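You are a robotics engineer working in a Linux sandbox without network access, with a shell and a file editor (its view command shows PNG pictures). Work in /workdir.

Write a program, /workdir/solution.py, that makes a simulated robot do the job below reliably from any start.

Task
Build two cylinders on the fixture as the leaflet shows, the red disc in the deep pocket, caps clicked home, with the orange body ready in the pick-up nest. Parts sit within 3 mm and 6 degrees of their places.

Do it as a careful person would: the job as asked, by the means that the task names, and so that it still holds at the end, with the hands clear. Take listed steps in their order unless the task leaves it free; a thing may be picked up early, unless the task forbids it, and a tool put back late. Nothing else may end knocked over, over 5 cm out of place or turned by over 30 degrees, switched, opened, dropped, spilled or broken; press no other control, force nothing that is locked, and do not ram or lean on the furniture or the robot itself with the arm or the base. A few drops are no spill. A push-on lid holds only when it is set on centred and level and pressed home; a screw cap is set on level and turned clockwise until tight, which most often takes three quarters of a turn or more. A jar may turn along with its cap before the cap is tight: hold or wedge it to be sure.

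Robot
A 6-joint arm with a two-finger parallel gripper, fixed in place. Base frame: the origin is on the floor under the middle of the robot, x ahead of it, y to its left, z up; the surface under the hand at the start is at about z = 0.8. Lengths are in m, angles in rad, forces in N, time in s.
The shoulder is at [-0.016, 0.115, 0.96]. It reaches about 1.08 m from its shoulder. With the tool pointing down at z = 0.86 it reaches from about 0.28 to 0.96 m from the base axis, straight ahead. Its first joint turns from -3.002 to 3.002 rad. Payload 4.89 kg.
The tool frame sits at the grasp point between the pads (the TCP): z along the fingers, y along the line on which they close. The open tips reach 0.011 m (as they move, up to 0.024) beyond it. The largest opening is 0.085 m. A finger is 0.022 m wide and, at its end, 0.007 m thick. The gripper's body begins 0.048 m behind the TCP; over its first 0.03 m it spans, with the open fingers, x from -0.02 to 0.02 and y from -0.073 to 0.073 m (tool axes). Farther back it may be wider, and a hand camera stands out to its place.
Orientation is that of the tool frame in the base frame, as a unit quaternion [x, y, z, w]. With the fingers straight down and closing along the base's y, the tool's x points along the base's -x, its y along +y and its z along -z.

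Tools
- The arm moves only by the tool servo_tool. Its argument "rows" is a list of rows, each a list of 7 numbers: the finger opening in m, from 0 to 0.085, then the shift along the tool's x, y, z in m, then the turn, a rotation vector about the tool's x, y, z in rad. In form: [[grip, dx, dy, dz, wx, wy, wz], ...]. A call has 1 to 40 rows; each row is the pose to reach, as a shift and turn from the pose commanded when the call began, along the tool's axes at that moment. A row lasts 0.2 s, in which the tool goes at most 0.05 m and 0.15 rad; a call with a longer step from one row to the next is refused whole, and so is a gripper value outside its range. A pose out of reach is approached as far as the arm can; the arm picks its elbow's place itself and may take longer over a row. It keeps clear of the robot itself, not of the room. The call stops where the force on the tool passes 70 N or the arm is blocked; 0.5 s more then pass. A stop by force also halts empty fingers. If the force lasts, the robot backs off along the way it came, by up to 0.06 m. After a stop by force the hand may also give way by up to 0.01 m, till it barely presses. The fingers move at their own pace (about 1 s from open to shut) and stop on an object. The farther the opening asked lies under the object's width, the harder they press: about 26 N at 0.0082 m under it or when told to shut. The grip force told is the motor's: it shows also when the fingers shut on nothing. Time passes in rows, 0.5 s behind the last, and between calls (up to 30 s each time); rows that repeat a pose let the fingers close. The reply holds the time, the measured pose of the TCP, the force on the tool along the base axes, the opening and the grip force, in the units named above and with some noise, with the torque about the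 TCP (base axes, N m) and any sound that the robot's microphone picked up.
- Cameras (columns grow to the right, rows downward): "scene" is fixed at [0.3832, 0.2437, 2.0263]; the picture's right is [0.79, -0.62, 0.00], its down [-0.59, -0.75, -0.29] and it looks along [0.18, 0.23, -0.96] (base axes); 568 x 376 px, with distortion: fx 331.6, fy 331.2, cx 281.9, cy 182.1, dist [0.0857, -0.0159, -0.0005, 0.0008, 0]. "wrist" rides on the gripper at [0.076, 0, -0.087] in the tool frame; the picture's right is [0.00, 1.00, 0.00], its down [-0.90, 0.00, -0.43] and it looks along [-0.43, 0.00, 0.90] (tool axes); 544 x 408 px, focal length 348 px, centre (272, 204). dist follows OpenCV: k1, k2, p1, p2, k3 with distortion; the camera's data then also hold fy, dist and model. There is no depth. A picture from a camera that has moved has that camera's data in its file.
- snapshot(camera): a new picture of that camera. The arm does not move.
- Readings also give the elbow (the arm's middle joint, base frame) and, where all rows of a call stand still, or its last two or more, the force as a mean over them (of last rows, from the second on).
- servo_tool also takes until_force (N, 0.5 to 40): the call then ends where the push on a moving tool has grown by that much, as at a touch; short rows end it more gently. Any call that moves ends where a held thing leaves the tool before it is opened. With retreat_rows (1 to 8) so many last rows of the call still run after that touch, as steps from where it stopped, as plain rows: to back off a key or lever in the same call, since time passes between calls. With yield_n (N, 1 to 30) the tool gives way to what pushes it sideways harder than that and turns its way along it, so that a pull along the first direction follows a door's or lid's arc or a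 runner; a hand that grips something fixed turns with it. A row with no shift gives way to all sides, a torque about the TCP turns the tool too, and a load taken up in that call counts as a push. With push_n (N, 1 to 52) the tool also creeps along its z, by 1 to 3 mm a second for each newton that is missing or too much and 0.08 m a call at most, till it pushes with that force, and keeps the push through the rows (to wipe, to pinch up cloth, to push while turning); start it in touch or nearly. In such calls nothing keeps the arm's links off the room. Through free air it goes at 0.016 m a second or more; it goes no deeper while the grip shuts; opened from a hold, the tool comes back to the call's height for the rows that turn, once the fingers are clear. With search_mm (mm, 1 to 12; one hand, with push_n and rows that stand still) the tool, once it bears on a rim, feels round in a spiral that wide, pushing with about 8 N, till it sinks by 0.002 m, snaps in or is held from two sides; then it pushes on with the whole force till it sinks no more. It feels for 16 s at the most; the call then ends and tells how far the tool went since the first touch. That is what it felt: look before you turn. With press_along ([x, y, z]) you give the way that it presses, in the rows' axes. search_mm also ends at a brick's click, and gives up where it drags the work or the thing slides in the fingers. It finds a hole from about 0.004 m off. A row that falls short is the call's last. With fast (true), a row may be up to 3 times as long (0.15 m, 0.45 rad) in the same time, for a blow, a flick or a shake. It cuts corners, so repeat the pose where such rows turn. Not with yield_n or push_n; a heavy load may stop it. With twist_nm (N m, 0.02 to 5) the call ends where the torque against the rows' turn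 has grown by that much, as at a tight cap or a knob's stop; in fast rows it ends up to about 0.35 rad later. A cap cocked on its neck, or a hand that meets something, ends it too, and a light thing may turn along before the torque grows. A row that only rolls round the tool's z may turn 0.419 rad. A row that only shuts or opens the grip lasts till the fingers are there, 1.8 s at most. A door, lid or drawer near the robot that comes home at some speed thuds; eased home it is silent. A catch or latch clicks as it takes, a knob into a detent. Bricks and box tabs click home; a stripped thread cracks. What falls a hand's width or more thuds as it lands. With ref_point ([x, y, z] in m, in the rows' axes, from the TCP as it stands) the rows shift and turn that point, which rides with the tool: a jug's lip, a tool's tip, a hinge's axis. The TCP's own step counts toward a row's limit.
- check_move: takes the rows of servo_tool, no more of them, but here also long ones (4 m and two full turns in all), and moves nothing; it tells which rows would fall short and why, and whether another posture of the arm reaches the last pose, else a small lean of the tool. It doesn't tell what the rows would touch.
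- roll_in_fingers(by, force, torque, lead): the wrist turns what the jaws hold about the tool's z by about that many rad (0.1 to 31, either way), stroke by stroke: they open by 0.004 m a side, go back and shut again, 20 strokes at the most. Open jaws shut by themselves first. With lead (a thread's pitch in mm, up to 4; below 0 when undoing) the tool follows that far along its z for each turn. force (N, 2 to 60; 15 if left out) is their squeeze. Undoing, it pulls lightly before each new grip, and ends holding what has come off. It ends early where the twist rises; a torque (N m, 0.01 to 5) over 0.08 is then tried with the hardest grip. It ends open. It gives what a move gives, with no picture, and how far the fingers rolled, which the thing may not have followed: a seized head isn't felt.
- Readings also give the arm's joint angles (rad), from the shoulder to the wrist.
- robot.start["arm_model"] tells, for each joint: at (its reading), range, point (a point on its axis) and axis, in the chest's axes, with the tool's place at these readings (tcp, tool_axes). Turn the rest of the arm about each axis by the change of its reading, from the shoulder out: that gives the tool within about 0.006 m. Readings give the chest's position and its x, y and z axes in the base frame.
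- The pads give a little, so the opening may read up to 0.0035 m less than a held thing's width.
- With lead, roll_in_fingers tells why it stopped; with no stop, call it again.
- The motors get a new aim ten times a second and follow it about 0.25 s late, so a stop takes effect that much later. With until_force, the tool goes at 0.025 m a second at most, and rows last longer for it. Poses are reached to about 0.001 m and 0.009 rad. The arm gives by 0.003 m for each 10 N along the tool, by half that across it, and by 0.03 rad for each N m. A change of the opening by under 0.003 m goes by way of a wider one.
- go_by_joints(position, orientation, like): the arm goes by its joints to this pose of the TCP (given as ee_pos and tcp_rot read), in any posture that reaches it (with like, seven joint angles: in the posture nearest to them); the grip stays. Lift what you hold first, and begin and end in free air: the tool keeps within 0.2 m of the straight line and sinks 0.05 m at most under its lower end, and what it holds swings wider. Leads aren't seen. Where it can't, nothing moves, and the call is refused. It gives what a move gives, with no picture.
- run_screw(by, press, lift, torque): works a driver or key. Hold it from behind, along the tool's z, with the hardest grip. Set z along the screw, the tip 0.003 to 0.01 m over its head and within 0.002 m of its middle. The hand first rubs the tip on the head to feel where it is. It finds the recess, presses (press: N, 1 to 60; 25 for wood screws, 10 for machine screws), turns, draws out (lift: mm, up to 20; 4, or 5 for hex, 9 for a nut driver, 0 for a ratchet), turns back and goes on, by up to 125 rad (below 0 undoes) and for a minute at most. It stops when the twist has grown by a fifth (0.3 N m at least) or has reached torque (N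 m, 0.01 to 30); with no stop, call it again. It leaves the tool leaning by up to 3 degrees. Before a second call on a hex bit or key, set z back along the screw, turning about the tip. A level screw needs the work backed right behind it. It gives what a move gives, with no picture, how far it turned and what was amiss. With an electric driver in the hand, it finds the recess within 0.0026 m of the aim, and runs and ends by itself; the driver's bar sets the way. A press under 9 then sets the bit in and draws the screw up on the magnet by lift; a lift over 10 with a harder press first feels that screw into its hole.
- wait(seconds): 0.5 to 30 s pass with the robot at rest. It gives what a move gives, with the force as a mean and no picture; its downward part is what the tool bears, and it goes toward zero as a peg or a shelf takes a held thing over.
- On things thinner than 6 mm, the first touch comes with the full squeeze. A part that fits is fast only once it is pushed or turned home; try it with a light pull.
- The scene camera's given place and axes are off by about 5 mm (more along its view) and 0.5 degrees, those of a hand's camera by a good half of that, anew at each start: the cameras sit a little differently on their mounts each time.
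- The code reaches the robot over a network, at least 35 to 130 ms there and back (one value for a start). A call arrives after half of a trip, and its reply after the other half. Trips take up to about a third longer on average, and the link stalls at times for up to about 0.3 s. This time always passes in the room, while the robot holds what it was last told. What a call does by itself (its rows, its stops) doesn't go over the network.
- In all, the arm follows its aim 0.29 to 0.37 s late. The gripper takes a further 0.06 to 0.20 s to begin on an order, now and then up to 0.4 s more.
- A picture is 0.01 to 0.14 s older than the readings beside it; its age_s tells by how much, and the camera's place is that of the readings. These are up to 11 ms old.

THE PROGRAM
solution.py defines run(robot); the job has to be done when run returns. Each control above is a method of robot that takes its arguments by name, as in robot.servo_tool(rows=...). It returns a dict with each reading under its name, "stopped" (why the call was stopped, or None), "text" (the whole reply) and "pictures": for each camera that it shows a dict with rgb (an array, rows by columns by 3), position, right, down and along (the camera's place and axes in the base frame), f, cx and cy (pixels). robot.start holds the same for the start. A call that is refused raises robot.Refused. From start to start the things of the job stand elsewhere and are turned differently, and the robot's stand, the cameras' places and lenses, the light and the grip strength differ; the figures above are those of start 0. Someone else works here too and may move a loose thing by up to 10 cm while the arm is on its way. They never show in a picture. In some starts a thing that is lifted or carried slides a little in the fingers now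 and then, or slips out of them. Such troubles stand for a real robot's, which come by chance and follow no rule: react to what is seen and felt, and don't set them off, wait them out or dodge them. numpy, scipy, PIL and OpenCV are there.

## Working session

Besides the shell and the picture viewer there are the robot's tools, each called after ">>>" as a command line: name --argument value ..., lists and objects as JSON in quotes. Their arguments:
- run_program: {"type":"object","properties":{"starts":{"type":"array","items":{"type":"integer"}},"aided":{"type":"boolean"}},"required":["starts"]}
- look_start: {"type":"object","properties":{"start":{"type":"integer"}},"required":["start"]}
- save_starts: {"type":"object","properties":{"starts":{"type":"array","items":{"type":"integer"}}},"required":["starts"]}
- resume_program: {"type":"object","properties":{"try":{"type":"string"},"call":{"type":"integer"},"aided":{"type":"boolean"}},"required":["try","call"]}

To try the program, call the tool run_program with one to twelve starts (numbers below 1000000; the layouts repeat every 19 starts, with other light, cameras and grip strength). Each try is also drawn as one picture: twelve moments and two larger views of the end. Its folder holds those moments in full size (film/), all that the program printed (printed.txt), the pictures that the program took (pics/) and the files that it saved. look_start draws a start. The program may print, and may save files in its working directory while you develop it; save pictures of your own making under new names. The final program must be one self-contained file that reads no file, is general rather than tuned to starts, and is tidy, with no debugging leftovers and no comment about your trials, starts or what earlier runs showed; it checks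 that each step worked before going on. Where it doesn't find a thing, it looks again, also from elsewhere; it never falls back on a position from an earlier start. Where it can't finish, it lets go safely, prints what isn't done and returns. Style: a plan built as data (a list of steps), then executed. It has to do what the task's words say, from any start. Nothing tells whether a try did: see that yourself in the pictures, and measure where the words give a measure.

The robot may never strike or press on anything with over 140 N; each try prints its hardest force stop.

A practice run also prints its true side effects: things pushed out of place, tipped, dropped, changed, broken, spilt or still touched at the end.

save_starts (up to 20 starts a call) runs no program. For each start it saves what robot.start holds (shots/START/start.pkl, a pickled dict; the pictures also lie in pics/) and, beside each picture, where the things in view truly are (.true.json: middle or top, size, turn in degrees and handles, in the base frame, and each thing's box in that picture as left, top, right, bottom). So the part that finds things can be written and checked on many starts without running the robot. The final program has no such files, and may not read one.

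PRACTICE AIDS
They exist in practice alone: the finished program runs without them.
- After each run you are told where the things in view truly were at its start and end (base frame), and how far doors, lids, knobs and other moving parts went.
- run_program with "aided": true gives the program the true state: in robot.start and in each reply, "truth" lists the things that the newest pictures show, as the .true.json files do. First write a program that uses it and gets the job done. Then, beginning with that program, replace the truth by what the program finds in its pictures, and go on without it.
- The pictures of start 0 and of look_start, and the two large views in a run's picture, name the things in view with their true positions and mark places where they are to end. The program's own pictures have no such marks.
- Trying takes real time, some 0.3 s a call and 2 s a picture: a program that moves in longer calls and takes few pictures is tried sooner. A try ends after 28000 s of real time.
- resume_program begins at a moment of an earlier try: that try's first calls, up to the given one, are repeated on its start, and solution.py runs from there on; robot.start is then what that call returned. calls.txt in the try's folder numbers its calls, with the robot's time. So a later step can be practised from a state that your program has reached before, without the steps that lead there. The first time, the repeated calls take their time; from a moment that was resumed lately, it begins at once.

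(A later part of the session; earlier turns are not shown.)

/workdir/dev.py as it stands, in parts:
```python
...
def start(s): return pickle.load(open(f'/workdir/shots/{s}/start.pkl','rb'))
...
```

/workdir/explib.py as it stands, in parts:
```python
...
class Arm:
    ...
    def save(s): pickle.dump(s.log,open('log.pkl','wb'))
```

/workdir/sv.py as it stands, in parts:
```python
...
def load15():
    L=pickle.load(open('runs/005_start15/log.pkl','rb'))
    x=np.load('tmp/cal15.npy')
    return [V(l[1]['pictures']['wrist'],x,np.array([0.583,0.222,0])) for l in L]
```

View /workdir/tmp/m.png

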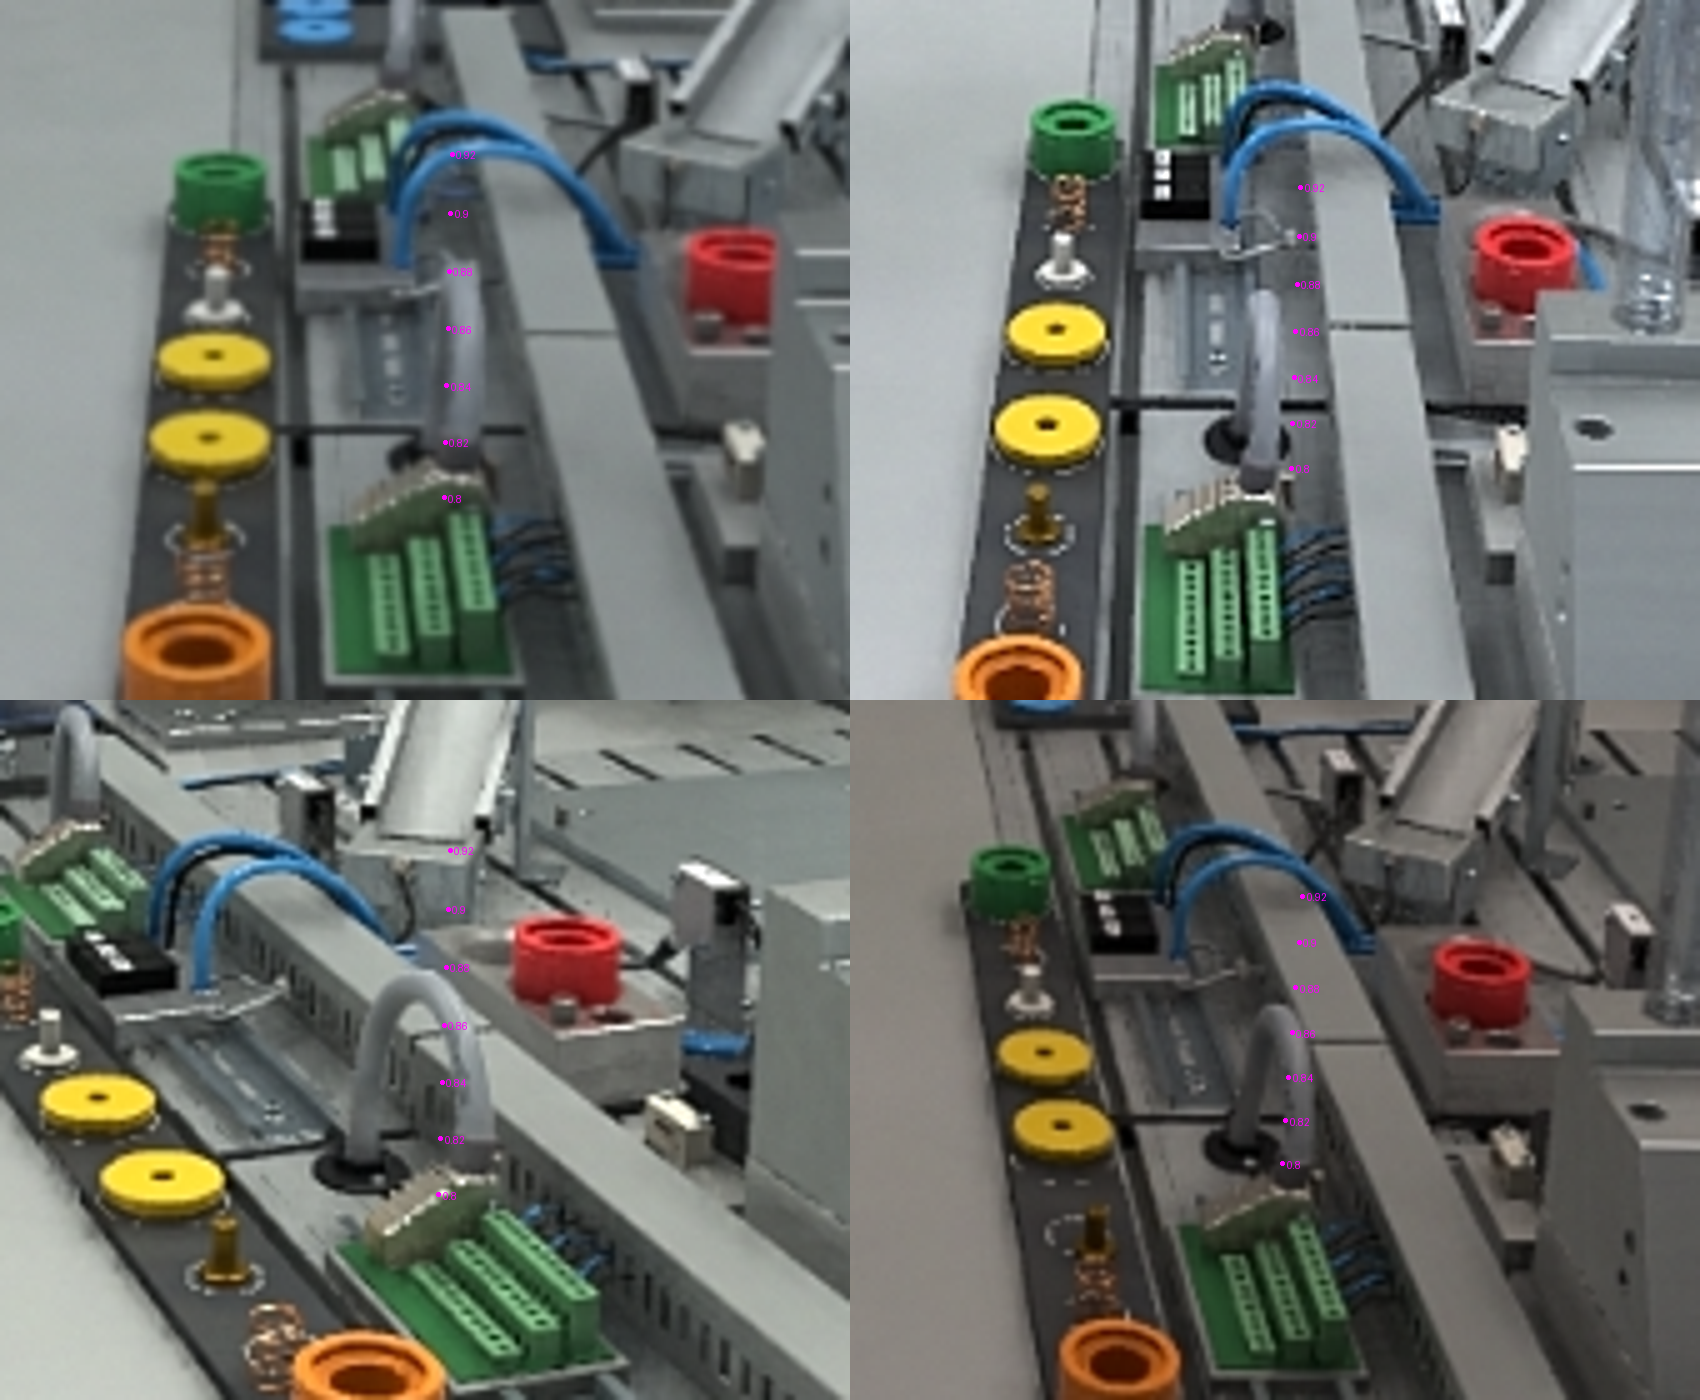

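```bash
cd /workdir; python3 - <<'EOF'
from dev import *
import collections
np.set_printoptions(suppress=True,precision=2,linewidth=200)
def wb(rgb):
    im=rgb.astype(np.float32); s=im.reshape(-1,3); m=s.mean(1); k=s[(m>50)&(s.max(1)<245)]
    g=np.median(k/k.mean(1,keepdims=True),axis=0); return im/g,g
out=collections.defaultdict(list)
tiles=[]
for s in range(19):
    for cam in ('wrist','scene'):
        p=start(s)['pictures'][cam]; im,g=wb(p['rgb']); hsv=cv2.cvtColor(im/255,cv2.COLOR_RGB2HSV)
        if cam=='wrist': print(s,g,np.median(im).round(),end=' | ')
        for t in json.load(open(f'shots/{s}/pics/000_{cam}.true.json'))['things']:
            if 'box' in t and t['name'] in ('red disc part','green practice body','orange practice body','yellow practice cap','copper spring','narrow brass piston'):
                l,tp,r,b=t['box']; h=hsv[max(tp,0):b,max(l,0):r].reshape(-1,3); h=h[h[:,1]*h[:,2]>0.5*np.percentile(h[:,1]*h[:,2],90)]
                H=(h[:,0]+60)%360-60
                out[t['name'],cam].append([*np.percentile(H,[10,50,90]),*np.percentile(h[:,1],[10,50]),*np.percentile(h[:,2],[10,90])])
print()
for k,v in sorted(out.items()):
    v=np.array(v); print(k,len(v),'min',v.min(0),'max',v.max(0))
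EOF
python3 - <<'EOF'
from sv import *
L=pickle.load(open('/workdir/runs/006_start15/log.pkl','rb'))
ims=[cv2.resize(L[i][1]['pictures']['wrist']['rgb'][190:330,217:337],None,fx=3,fy=3,interpolation=cv2.INTER_CUBIC) for i in (10,11,12,13,14,20,21,22,23,24)]
Image.fromarray(np.vstack([np.hstack(ims[:5]),np.hstack(ims[5:])])).save('/workdir/tmp/m.png')
EOF
```

```text
0 [1.04 1.01 0.95] 180.0 | 1 [0.97 1.01 1.02] 139.0 | 2 [0.96 1.   1.03] 168.0 | 3 [1.01 1.02 0.97] 155.0 | 4 [0.97 1.02 1.02] 132.0 | 5 [0.97 1.02 1.01] 142.0 | 6 [0.98 1.   1.02] 165.0 | 7 [0.98 1.02 1.  ] 131.0 | 8 [1.   1.02 0.98] 88.0 | 9 [1.   1.01 0.99] 148.0 | 10 [1.01 1.   0.98] 117.0 | 11 [1.   1.01 0.99] 112.0 | 12 [1.01 1.01 0.99] 170.0 | 13 [0.98 1.01 1.  ] 135.0 | 14 [1.03 1.01 0.96] 87.0 | 15 [0.98 1.02 1.  ] 160.0 | 16 [0.97 1.03 1.  ] 188.0 | 17 [0.96 1.01 1.03] 144.0 | 18 [1.04 1.01 0.95] 138.0 | 
('copper spring', 'scene') 11 min [17.64 20.6  22.44  0.26  0.37  0.23  0.45] max [22.92 24.53 28.8   0.57  0.74  0.37  0.75]
('copper spring', 'wrist') 20 min [14.57 17.3  19.33  0.28  0.44  0.18  0.33] max [21.62 24.73 30.54  0.48  0.57  0.41  0.97]
('green practice body', 'scene') 19 min [129.32 132.7  134.05   0.3    0.39   0.15   0.3 ] max [133.63 135.35 136.99   0.4    0.56   0.33   0.66]
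('green practice body', 'wrist') 12 min [128.09 130.22 132.06   0.32   0.39   0.2    0.45] max [133.26 134.33 136.69   0.46   0.55   0.37   0.82]
('narrow brass piston', 'scene') 14 min [28.68 36.18 38.39  0.27  0.38  0.11  0.31] max [38.   39.88 42.56  0.49  0.7   0.26  0.57]
('narrow brass piston', 'wrist') 11 min [34.53 37.83 39.07  0.25  0.45  0.14  0.33] max [40.56 46.72 62.02  0.52  0.74  0.34  1.03]
('orange practice body', 'scene') 19 min [18.29 22.98 23.64  0.53  0.64  0.2   0.44] max [23.33 25.5  28.95  0.66  0.83  0.48  1.02]
('orange practice body', 'wrist') 11 min [19.93 23.48 25.06  0.52  0.68  0.28  0.63] max [22.5  25.27 28.04  0.68  0.84  0.5   1.02]
('red disc part', 'scene') 19 min [-2.79 -1.78 -1.05  0.37  0.55  0.22  0.45] max [-1.37 -0.01  1.1   0.61  0.77  0.56  0.93]
('red disc part', 'wrist') 7 min [-2.1  -1.39 -0.51  0.51  0.68  0.27  0.45] max [-1.24 -0.28  1.11  0.68  0.79  0.45  0.97]
('yellow practice cap', 'scene') 38 min [43.84 44.87 45.41  0.46  0.58  0.37  0.5 ] max [48.41 52.86 54.    0.64  0.77  0.83  1.03]
('yellow practice cap', 'wrist') 31 min [44.24 44.99 45.39  0.46  0.55  0.49  0.66] max [48.27 51.95 53.87  0.71  0.78  0.85  1.04]
```

View /workdir/tmp/m.png

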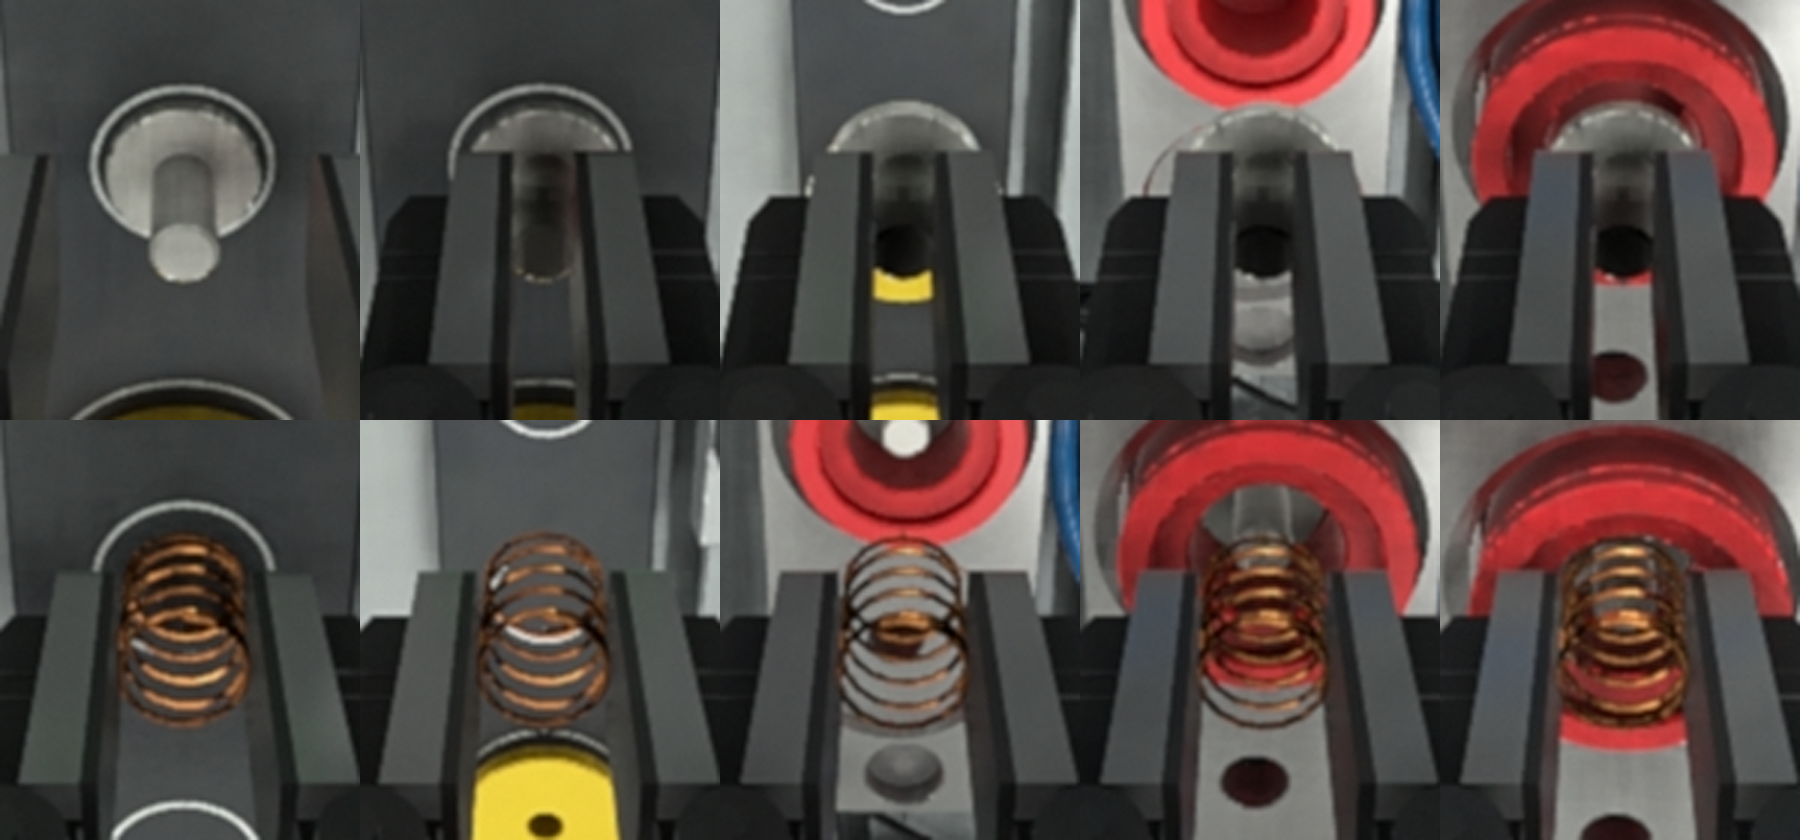

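```bash
cd /workdir && ls -la && cat dev.py && cat sv.py && cat explib.py && cat exp.py
```

```text
total 56
drwxr-xr-x  7 agent agent 4096 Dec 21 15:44 .
drwxr-xr-x 22 root  root  4096 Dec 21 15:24 ..
-rw-r--r--  1 agent agent 2554 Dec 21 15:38 ba.py
-rw-r--r--  1 agent agent 1671 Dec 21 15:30 dev.py
-rw-r--r--  1 agent agent 2143 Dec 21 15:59 exp.py
-rw-r--r--  1 agent agent 1889 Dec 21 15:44 explib.py
-rw-r--r--  1 agent agent  654 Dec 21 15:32 mont.py
drwxr-xr-x  2 agent agent 4096 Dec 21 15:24 pics
drwxr-xr-x 10 agent agent 4096 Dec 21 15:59 runs
drwxr-xr-x 21 agent agent 4096 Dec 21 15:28 shots
-rw-r--r--  1 agent agent 4032 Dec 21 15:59 solution.py
drwxr-xr-x  3 agent agent 4096 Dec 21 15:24 start0
-rw-r--r--  1 agent agent 3212 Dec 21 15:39 sv.py
drwxr-xr-x  2 agent agent 4096 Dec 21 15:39 tmp
import pickle, json, numpy as np, cv2
from PIL import Image
def start(s): return pickle.load(open(f'/workdir/shots/{s}/start.pkl','rb'))
def truth(s):
    T={}
    for c in ('scene','wrist'):
        for t in json.load(open(f'/workdir/shots/{s}/pics/000_{c}.true.json'))['things']:
            T[(t['name'],tuple(t['centre']))]=t
    return list(T.values())
a=np.radians(-45)
RS=np.array([[np.cos(a),-np.sin(a),0],[np.sin(a),np.cos(a),0],[0,0,1]])
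def origin(s):
    T=truth(s)
    g=[t for t in T if t['name']=='green practice body'][0]['centre']
    o=[t for t in T if t['name']=='orange practice body'][0]['centre']
    c=(np.array(g)+np.array(o))/2; c[2]=0
    return c
def K(p): return np.array([[p['f'],0,p['cx']],[0,p.get('fy',p['f']),p['cy']],[0,0,1.]])
def Rc(p): return np.array([p['right'],p['down'],p['along']],float)
def ray(p,uv):
    n=cv2.undistortPoints(np.array([[uv]],float),K(p),np.array(p.get('dist',np.zeros(5)),float))[0,0]
    d=Rc(p).T@np.array([n[0],n[1],1]); return np.array(p['position'],float),d/np.linalg.norm(d)
def proj(p,X):
    X=np.atleast_2d(X); Y=(X-np.array(p['position']))@Rc(p).T
    uv,_=cv2.projectPoints(Y,np.zeros(3),np.zeros(3),K(p),np.array(p.get('dist',np.zeros(5)),float)); return uv[:,0]
def tri(rays):
    A=np.zeros((3,3));b=np.zeros(3)
    for o,d in rays:
        M=np.eye(3)-np.outer(d,d);A+=M;b+=M@o
    X=np.linalg.solve(A,b); return X,[np.linalg.norm(np.cross(X-o,d)) for o,d in rays]
def sray(s,uv):
    o,d=ray(start(s)['pictures']['scene'],uv); return RS.T@(o-origin(s)),RS.T@d
def loadpic(path):
    p=json.load(open(path.replace('.png','.json'))); p['rgb']=np.array(Image.open(path).convert('RGB')); return p
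import pickle, numpy as np, cv2, sys
from scipy.spatial.transform import Rotation as Rot
from scipy.optimize import least_squares
from scipy.ndimage import map_coordinates, gaussian_filter1d
from PIL import Image, ImageDraw
from dev import RS
class V:
    def __init__(s,p,x,O):
        R=np.array([p['right'],p['down'],p['along']]).T; u,_,vt=np.linalg.svd(R); R=u@vt
        s.o=RS.T@(p['position']+R@x[:3]-O)*1000; s.R=RS.T@R@Rot.from_rotvec(x[3:6]).as_matrix(); s.f=p['f']; s.c=np.array([p['cx'],p['cy']])+(x[6:8] if len(x)>6 else 0); s.rgb=p['rgb']; s.im=s.rgb.astype(np.float32)
    def proj(s,X):
        Y=(np.asarray(X,float)-s.o)@s.R; return Y[...,:2]/Y[...,2:]*s.f+s.c
    def ray(s,uv):
        d=s.R@np.array([*(np.array(uv)-s.c)/s.f,1]); return s.o,d/np.linalg.norm(d)
    def samp(s,X):
        uv=s.proj(X).astype(np.float32); return cv2.remap(s.im,uv[...,0],uv[...,1],cv2.INTER_CUBIC)
    def ortho(s,c,z,half,k):
        g=(np.arange(int(2*half*k))+.5)/k-half
        X=np.stack(np.broadcast_arrays(c[0]+g[None,:],c[1]-g[:,None],z),-1); return s.samp(X).clip(0,255).astype(np.uint8)
def orthos(views,ids,c,z,half,k,out,cols=3,grid=10):
    n=int(2*half*k); M=Image.new('RGB',(n*cols,n*((len(ids)+cols-1)//cols)))
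    for q,i in enumerate(ids):
        im=Image.fromarray(views[i].ortho(c,z,half,k)); d=ImageDraw.Draw(im)
        for gx in range(int(np.ceil((c[0]-half)/grid))*grid,int(c[0]+half),grid):
            d.text(((gx-c[0]+half)*k,0),str(gx),fill=(255,0,255))
            for gy in range(int(np.ceil((c[1]-half)/grid))*grid,int(c[1]+half),grid):
                u,v=(gx-c[0]+half)*k,(c[1]+half-gy)*k; d.ellipse([u-1,v-1,u+1,v+1],fill=(255,0,255)); d.text((0,v),str(gy),fill=(255,0,255))
        d.text((n-60,n-15),f'{i} z{z}',fill=(0,255,255)); M.paste(im,(n*(q%cols),n*(q//cols)))
    M.save(out)
def fitcircle(views,ids,c,z,r,w=1.5,side=None,fixz=False,verbose=True):
    x=np.array([c[0],c[1],z,r],float); th=np.radians(np.arange(0,360,5)); u=np.c_[np.cos(th),np.sin(th),0*th]
    for it in range(6):
        obs=[]
        t=np.linspace(-w,w,31)
        for i in ids:
            v=views[i]; X=x[:3]+u[:,None]*(x[3]+t)[None,:,None]
            I=v.samp(X); G=np.linalg.norm(gaussian_filter1d(I,1.5,axis=1,order=1,mode='nearest'),axis=2)
            k=G.argmax(1); uv=v.proj(X[np.arange(len(k)),k]); ok=(k>0)&(k<30)&(G.max(1)>1.0)&(uv>3).all(1)&(uv<[540,404]).all(1)
            if side:
                d=v.o-x[:3]; d[2]=0; dn=np.linalg.norm(d)
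                ok&=(side*(u@d-x[3])>5)
            obs.append((v,uv[ok]))
        def res(y):
            o=[]
            for v,uv in obs:
                d=np.c_[(uv-v.c)/v.f,np.ones(len(uv))]@v.R.T; Pp=v.o+d*(((z if fixz else y[2])-v.o[2])/d[:,2])[:,None]
                o.append(np.linalg.norm(Pp[:,:2]-y[:2],axis=1)-y[3])
            return np.concatenate(o)
        s=least_squares(res,x,loss='cauchy',f_scale=0.2); x=s.x
        if fixz: x[2]=z
    if verbose: print('  circle',x.round(2),len(s.fun),np.median(abs(s.fun)).round(3))
    return x
def load15():
    L=pickle.load(open('runs/005_start15/log.pkl','rb'))
    x=np.load('tmp/cal15.npy')
    return [V(l[1]['pictures']['wrist'],x,np.array([0.583,0.222,0])) for l in L]
import numpy as np, time, pickle
from scipy.spatial.transform import Rotation as Rot
a=np.radians(-45)
RS=np.array([[np.cos(a),-np.sin(a),0],[np.sin(a),np.cos(a),0],[0,0,1]])
class Arm:
    def __init__(s,robot,O):
        s.robot=robot; s.r=robot.start; s.O=np.array(O); s.g=0.085; s.log=[]
    def pose(s): return np.array(s.r['ee_pos']),Rot.from_quat(s.r['tcp_rot']).as_matrix()
    def st(s): return (RS.T@(s.pose()[0]-s.O)*1000).round(1)
    def rep(s,tag=''):
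        r=s.r
        print(tag,'t',r['time_s'],'p',s.st(),'q',r['tcp_rot'],'F',r['contact_force'],r.get('mean force'),'T',r['ft_torque'],'w',r['width'],r['grasp_force'],'stop',r['stopped'],[l for l in r['text'].split('\n') if l.split(':')[0] not in ('time_s','ee_pos','tcp_rot','contact_force','mean force','ft_torque','width','grasp_force','joint angles','elbow','chest position','chest axes',"joints allow a turn about the tool's z of")])
    def move(s,p,R,g=None,step=0.04,hold=3,**kw):
        if g is not None: s.g=g
        p0,R0=s.pose()
        d=R0.T@(p-p0); w=Rot.from_matrix(R0.T@R).as_rotvec()
        n=int(max(np.linalg.norm(d)/step,np.linalg.norm(w)/0.12))+1
        rows=[[s.g,*(d*k/n),*(w*k/n)] for k in range(1,n+1)]
        rows+= [rows[-1]]*hold
        s.r=s.robot.servo_tool(rows=rows,**kw)
    def down(s,p,yaw,g=None,fine=0,**kw):
        R=RS@Rot.from_euler('z',yaw,degrees=True).as_matrix()@np.diag([-1,1,-1])
        P=s.O+RS@(np.array(p)/1000)
        s.move(P,R,g,**kw); s.rep(f'go {p} {yaw}')
        for i in range(fine):
            s.move(P,R,hold=2); s.rep('   fine')
    def grip(s,g):
        s.g=g; s.r=s.robot.servo_tool(rows=[[g,0,0,0,0,0,0]]*3); s.rep(f'grip {g}')
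    def snap(s,cam='wrist'):
        r=s.robot.snapshot(camera=cam); s.log.append((s.r,r)); print(f'   snap {len(s.log)-1}')
        return r['pictures'][cam]
    def save(s): pickle.dump(s.log,open('log.pkl','wb'))
def tip(w): return 24.1-54.6+np.sqrt(54.6**2-(w/2-7)**2)
def lower(A,d,f,step=1.5,**kw):
    n=int(np.ceil(abs(d)/step)); A.r=A.robot.servo_tool(rows=[[A.g,0,0,d/1000*k/n,0,0,0] for k in range(1,n+1)]+[[A.g,0,0,d/1000,0,0,0]]*2,until_force=f,**kw); A.rep(f'lower {d}')
def settle(A,p,tol=0.35,n=8):
    for i in range(n):
        e=np.array(p)-A.st()
        if np.hypot(*e[:2])<tol and abs(e[2])<0.8: break
        d=A.pose()[1].T@RS@e/1000*0.7
        A.r=A.robot.servo_tool(rows=[[A.g,*d,0,0,0]]*2)
    A.rep(f'settled {i}')
def pick(A,x,y,ztip,w,op,yaw=0):
    A.down([x,y,915],yaw,g=op/1000); A.down([x,y,ztip+tip(w)],yaw,step=0.015); settle(A,[x,y,ztip+tip(w)]); A.grip(0); off=np.array([x,y])-A.st()[:2]
    A.down([x,y,915],yaw,step=0.015); return off
def above(A,x,y,z,yaw=0):
    A.down([x,y,915],yaw,step=0.03); A.down([x,y,z+3],yaw,step=0.015); settle(A,[x,y,z])
def leave(A,op,yaw=0):
    A.grip(op/1000); p=A.st(); A.down([p[0],p[1],915],yaw,step=0.015); A.snap()
def run(robot):
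    np.set_printoptions(suppress=True)
    A=Arm(robot,[0.583,0.222,0]); A.down([-50,100,950],0)
    for body,pocket,floor,piston,spring,cap in (((-50.6,191.2,827),(-98.2,191.75),814,(-93.7,-0.2),(-143.7,-0.2),(-35.55,-0.25)),((-201.8,-0.1,807),(-50.6,191.7),827,(92.1,-0.1),(128,-15),(34.4,-0.2))):
        top=floor+25
        pick(A,body[0],body[1],body[2]+17,40,50); above(A,*pocket,832+17+tip(40)); lower(A,20,5,step=1); leave(A,48)
        pick(A,*piston,819,8,24); above(A,*pocket,top-2+12+tip(8)); lower(A,9,3,step=1); leave(A,14)
        pick(A,*spring,821,16,26); above(A,*pocket,top-2+14+tip(16)); lower(A,11,3,step=1); leave(A,22)
        pick(A,*cap,811.5,40,50); above(A,*pocket,top+2+4.5+tip(40)); A.snap()
        if floor==814:
            for i in range(12):
                lower(A,1.5,15,step=0.5)
        else:
            A.r=robot.servo_tool(rows=[[A.g,0,0,0,0,0,0]]*5,push_n=30,search_mm=3); A.rep('search')
        A.snap()
        lower(A,-3,30); leave(A,48)
    pick(A,200.5,0,807+17,40,50); above(A,-221.8,208.4,840+17+tip(40)); lower(A,15,4,step=1); leave(A,48)
    A.down([-221.8,208.4,940],135); A.snap()
    A.save()
```

View /workdir/start0/pics/000_scene.png

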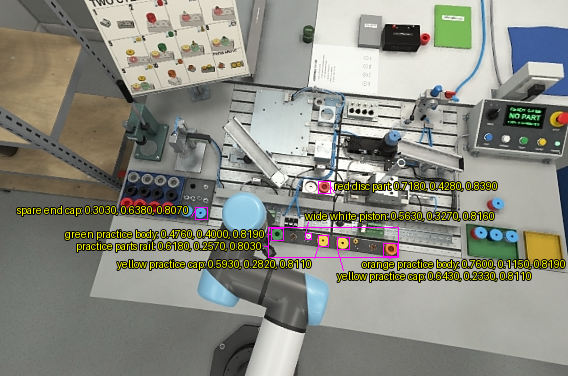

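View /workdir/start0/pics/000_wrist.png

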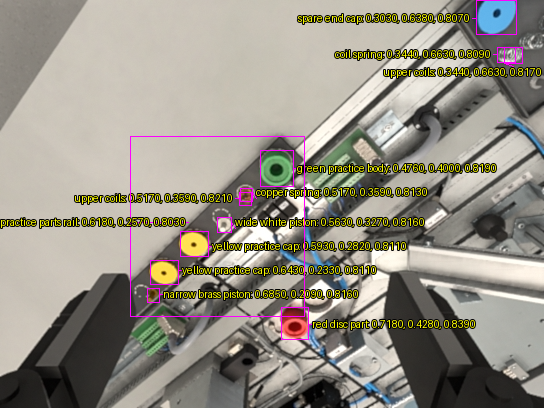

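```bash
cd /workdir && ls runs/005_start15/pics | head -80 | tr '\n' ' '; echo; python3 - <<'E'
import numpy as np
np.set_printoptions(suppress=True,precision=1)
from sv import *
V_=load15()
for i,v in enumerate(V_): print(i,v.o,v.R[:,2].round(2))
E
cat mont.py
```

```text
000_scene.json 000_scene.png 000_wrist.json 000_wrist.png 002_wrist.json 002_wrist.png 005_wrist.json 005_wrist.png 007_wrist.json 007_wrist.png 010_wrist.json 010_wrist.png 012_wrist.json 012_wrist.png 015_wrist.json 015_wrist.png 017_wrist.json 017_wrist.png 020_wrist.json 020_wrist.png 022_wrist.json 022_wrist.png 025_wrist.json 025_wrist.png 027_wrist.json 027_wrist.png 030_wrist.json 030_wrist.png 032_wrist.json 032_wrist.png 034_wrist.json 034_wrist.png 037_wrist.json 037_wrist.png 039_wrist.json 039_wrist.png 042_wrist.json 042_wrist.png 044_wrist.json 044_wrist.png 047_wrist.json 047_wrist.png 049_wrist.json 049_wrist.png 052_wrist.json 052_wrist.png 054_wrist.json 054_wrist.png 057_wrist.json 057_wrist.png 059_wrist.json 059_wrist.png 061_wrist.json 061_wrist.png 064_wrist.json 064_wrist.png 066_wrist.json 066_wrist.png 069_wrist.json 069_wrist.png 071_wrist.json 071_wrist.png 074_wrist.json 074_wrist.png 076_wrist.json 076_wrist.png 078_wrist.json 078_wrist.png 081_wrist.json 081_wrist.png 083_wrist.json 083_wrist.png 085_wrist.json 085_wrist.png 
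0 [ -99.6  -69.8 1082. ] [ 0.   0.4 -0.9]
1 [-200.1  -74.9  960.4] [ 0.   0.4 -0.9]
2 [-140.9  -72.9  960.1] [-0.   0.4 -0.9]
3 [-215.8   -2.   962. ] [ 0.4 -0.  -0.9]
4 [-166.6   -1.7  960.1] [ 0.4 -0.  -0.9]
5 [-91.9 -72.3 960.2] [ 0.   0.4 -0.9]
6 [-21.5   1.4 961. ] [-0.4 -0.  -0.9]
7 [ 37.9   1.2 959.9] [-0.4  0.  -0.9]
8 [-34.2 -73.4 959.5] [ 0.   0.4 -0.9]
9 [-107.8    0.3  960.7] [ 0.4 -0.  -0.9]
10 [ 21.7  -1.9 960. ] [ 0.4  0.  -0.9]
11 [ 93.  -72.4 961.7] [ 0.   0.4 -0.9]
12 [149.8 -72.5 960.2] [ 0.   0.4 -0.9]
13 [202.9 -73.7 961.2] [ 0.   0.4 -0.9]
14 [126.7  -0.4 961.5] [ 0.4  0.  -0.9]
15 [ -74.    -2.  1080.8] [ 0.4  0.  -0.9]
16 [-149.4  189.7 1080.3] [ 0.4 -0.  -0.9]
17 [-173.   188.8  995.3] [ 0.4 -0.  -0.9]
18 [-103.1  261.8  996.1] [-0.  -0.4 -0.9]
19 [-173.   189.4  995.7] [ 0.4 -0.  -0.9]
20 [-98.  117.9 996.6] [ 0.   0.4 -0.9]
21 [-27.7 190.3 994.3] [-0.4  0.  -0.9]
22 [  -8.   191.2 1082.4] [-0.4  0.  -0.9]
23 [-146.1  193.5 1078.6] [-0.4  0.  -0.9]
24 [-150.8  189.7 1020.6] [-0.4  0.  -0.9]
25 [-167.5  138.3 1021.2] [-0.3  0.3 -0.9]
26 [-219.2  118.6 1021.1] [ 0.   0.4 -0.9]
27 [-268.8  138.6 1020.5] [ 0.3  0.3 -0.9]
28 [-272.9  137.1 1079.3] [ 0.3  0.3 -0.9]
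29 [-271.4  240.4 1082.7] [ 0.3 -0.3 -0.9]
30 [-271.4  240.4 1082.7] [ 0.3 -0.3 -0.9]
31 [-271.4  240.4 1082.7] [ 0.3 -0.3 -0.9]
32 [-271.4  240.5 1082.8] [ 0.3 -0.3 -0.9]
33 [-271.4  240.5 1082.8] [ 0.3 -0.3 -0.9]
34 [-271.4  240.5 1082.8] [ 0.3 -0.3 -0.9]
import sys, glob
from PIL import Image, ImageDraw
def mont(files,out,cols=3,scale=1.0):
    ims=[Image.open(f).convert('RGB') for f in files]
    w=int(max(i.width for i in ims)*scale);h=int(max(i.height for i in ims)*scale)
    M=Image.new('RGB',(w*cols,h*((len(ims)+cols-1)//cols)))
    for k,(f,im) in enumerate(zip(files,ims)):
        im=im.resize((int(im.width*scale),int(im.height*scale)),Image.LANCZOS)
        ImageDraw.Draw(im).text((4,4),'/'.join(f.split('/')[-3::2]),fill=(255,0,255))
        M.paste(im,(w*(k%cols),h*(k//cols)))
    M.save(out)
if __name__=='__main__':
    mont(sys.argv[4:],sys.argv[1],int(sys.argv[2]),float(sys.argv[3]))
```

```bash
cd /workdir && python3 - <<'E'
import numpy as np
from sv import *
V_=load15()
def M(ids,out,cols=3):
    im=Image.new('RGB',(544*cols,408*((len(ids)+cols-1)//cols)))
    for k,i in enumerate(ids):
        a=Image.fromarray(V_[i].rgb); ImageDraw.Draw(a).text((4,4),str(i),fill=(255,0,255)); im.paste(a,(544*(k%cols),408*(k//cols)))
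    im.save(out)
M([0,15,3,4,16,17],'tmp/a.png')
M([20,21,22,24,27,28],'tmp/b.png')
E
```

```text
(no output)
```

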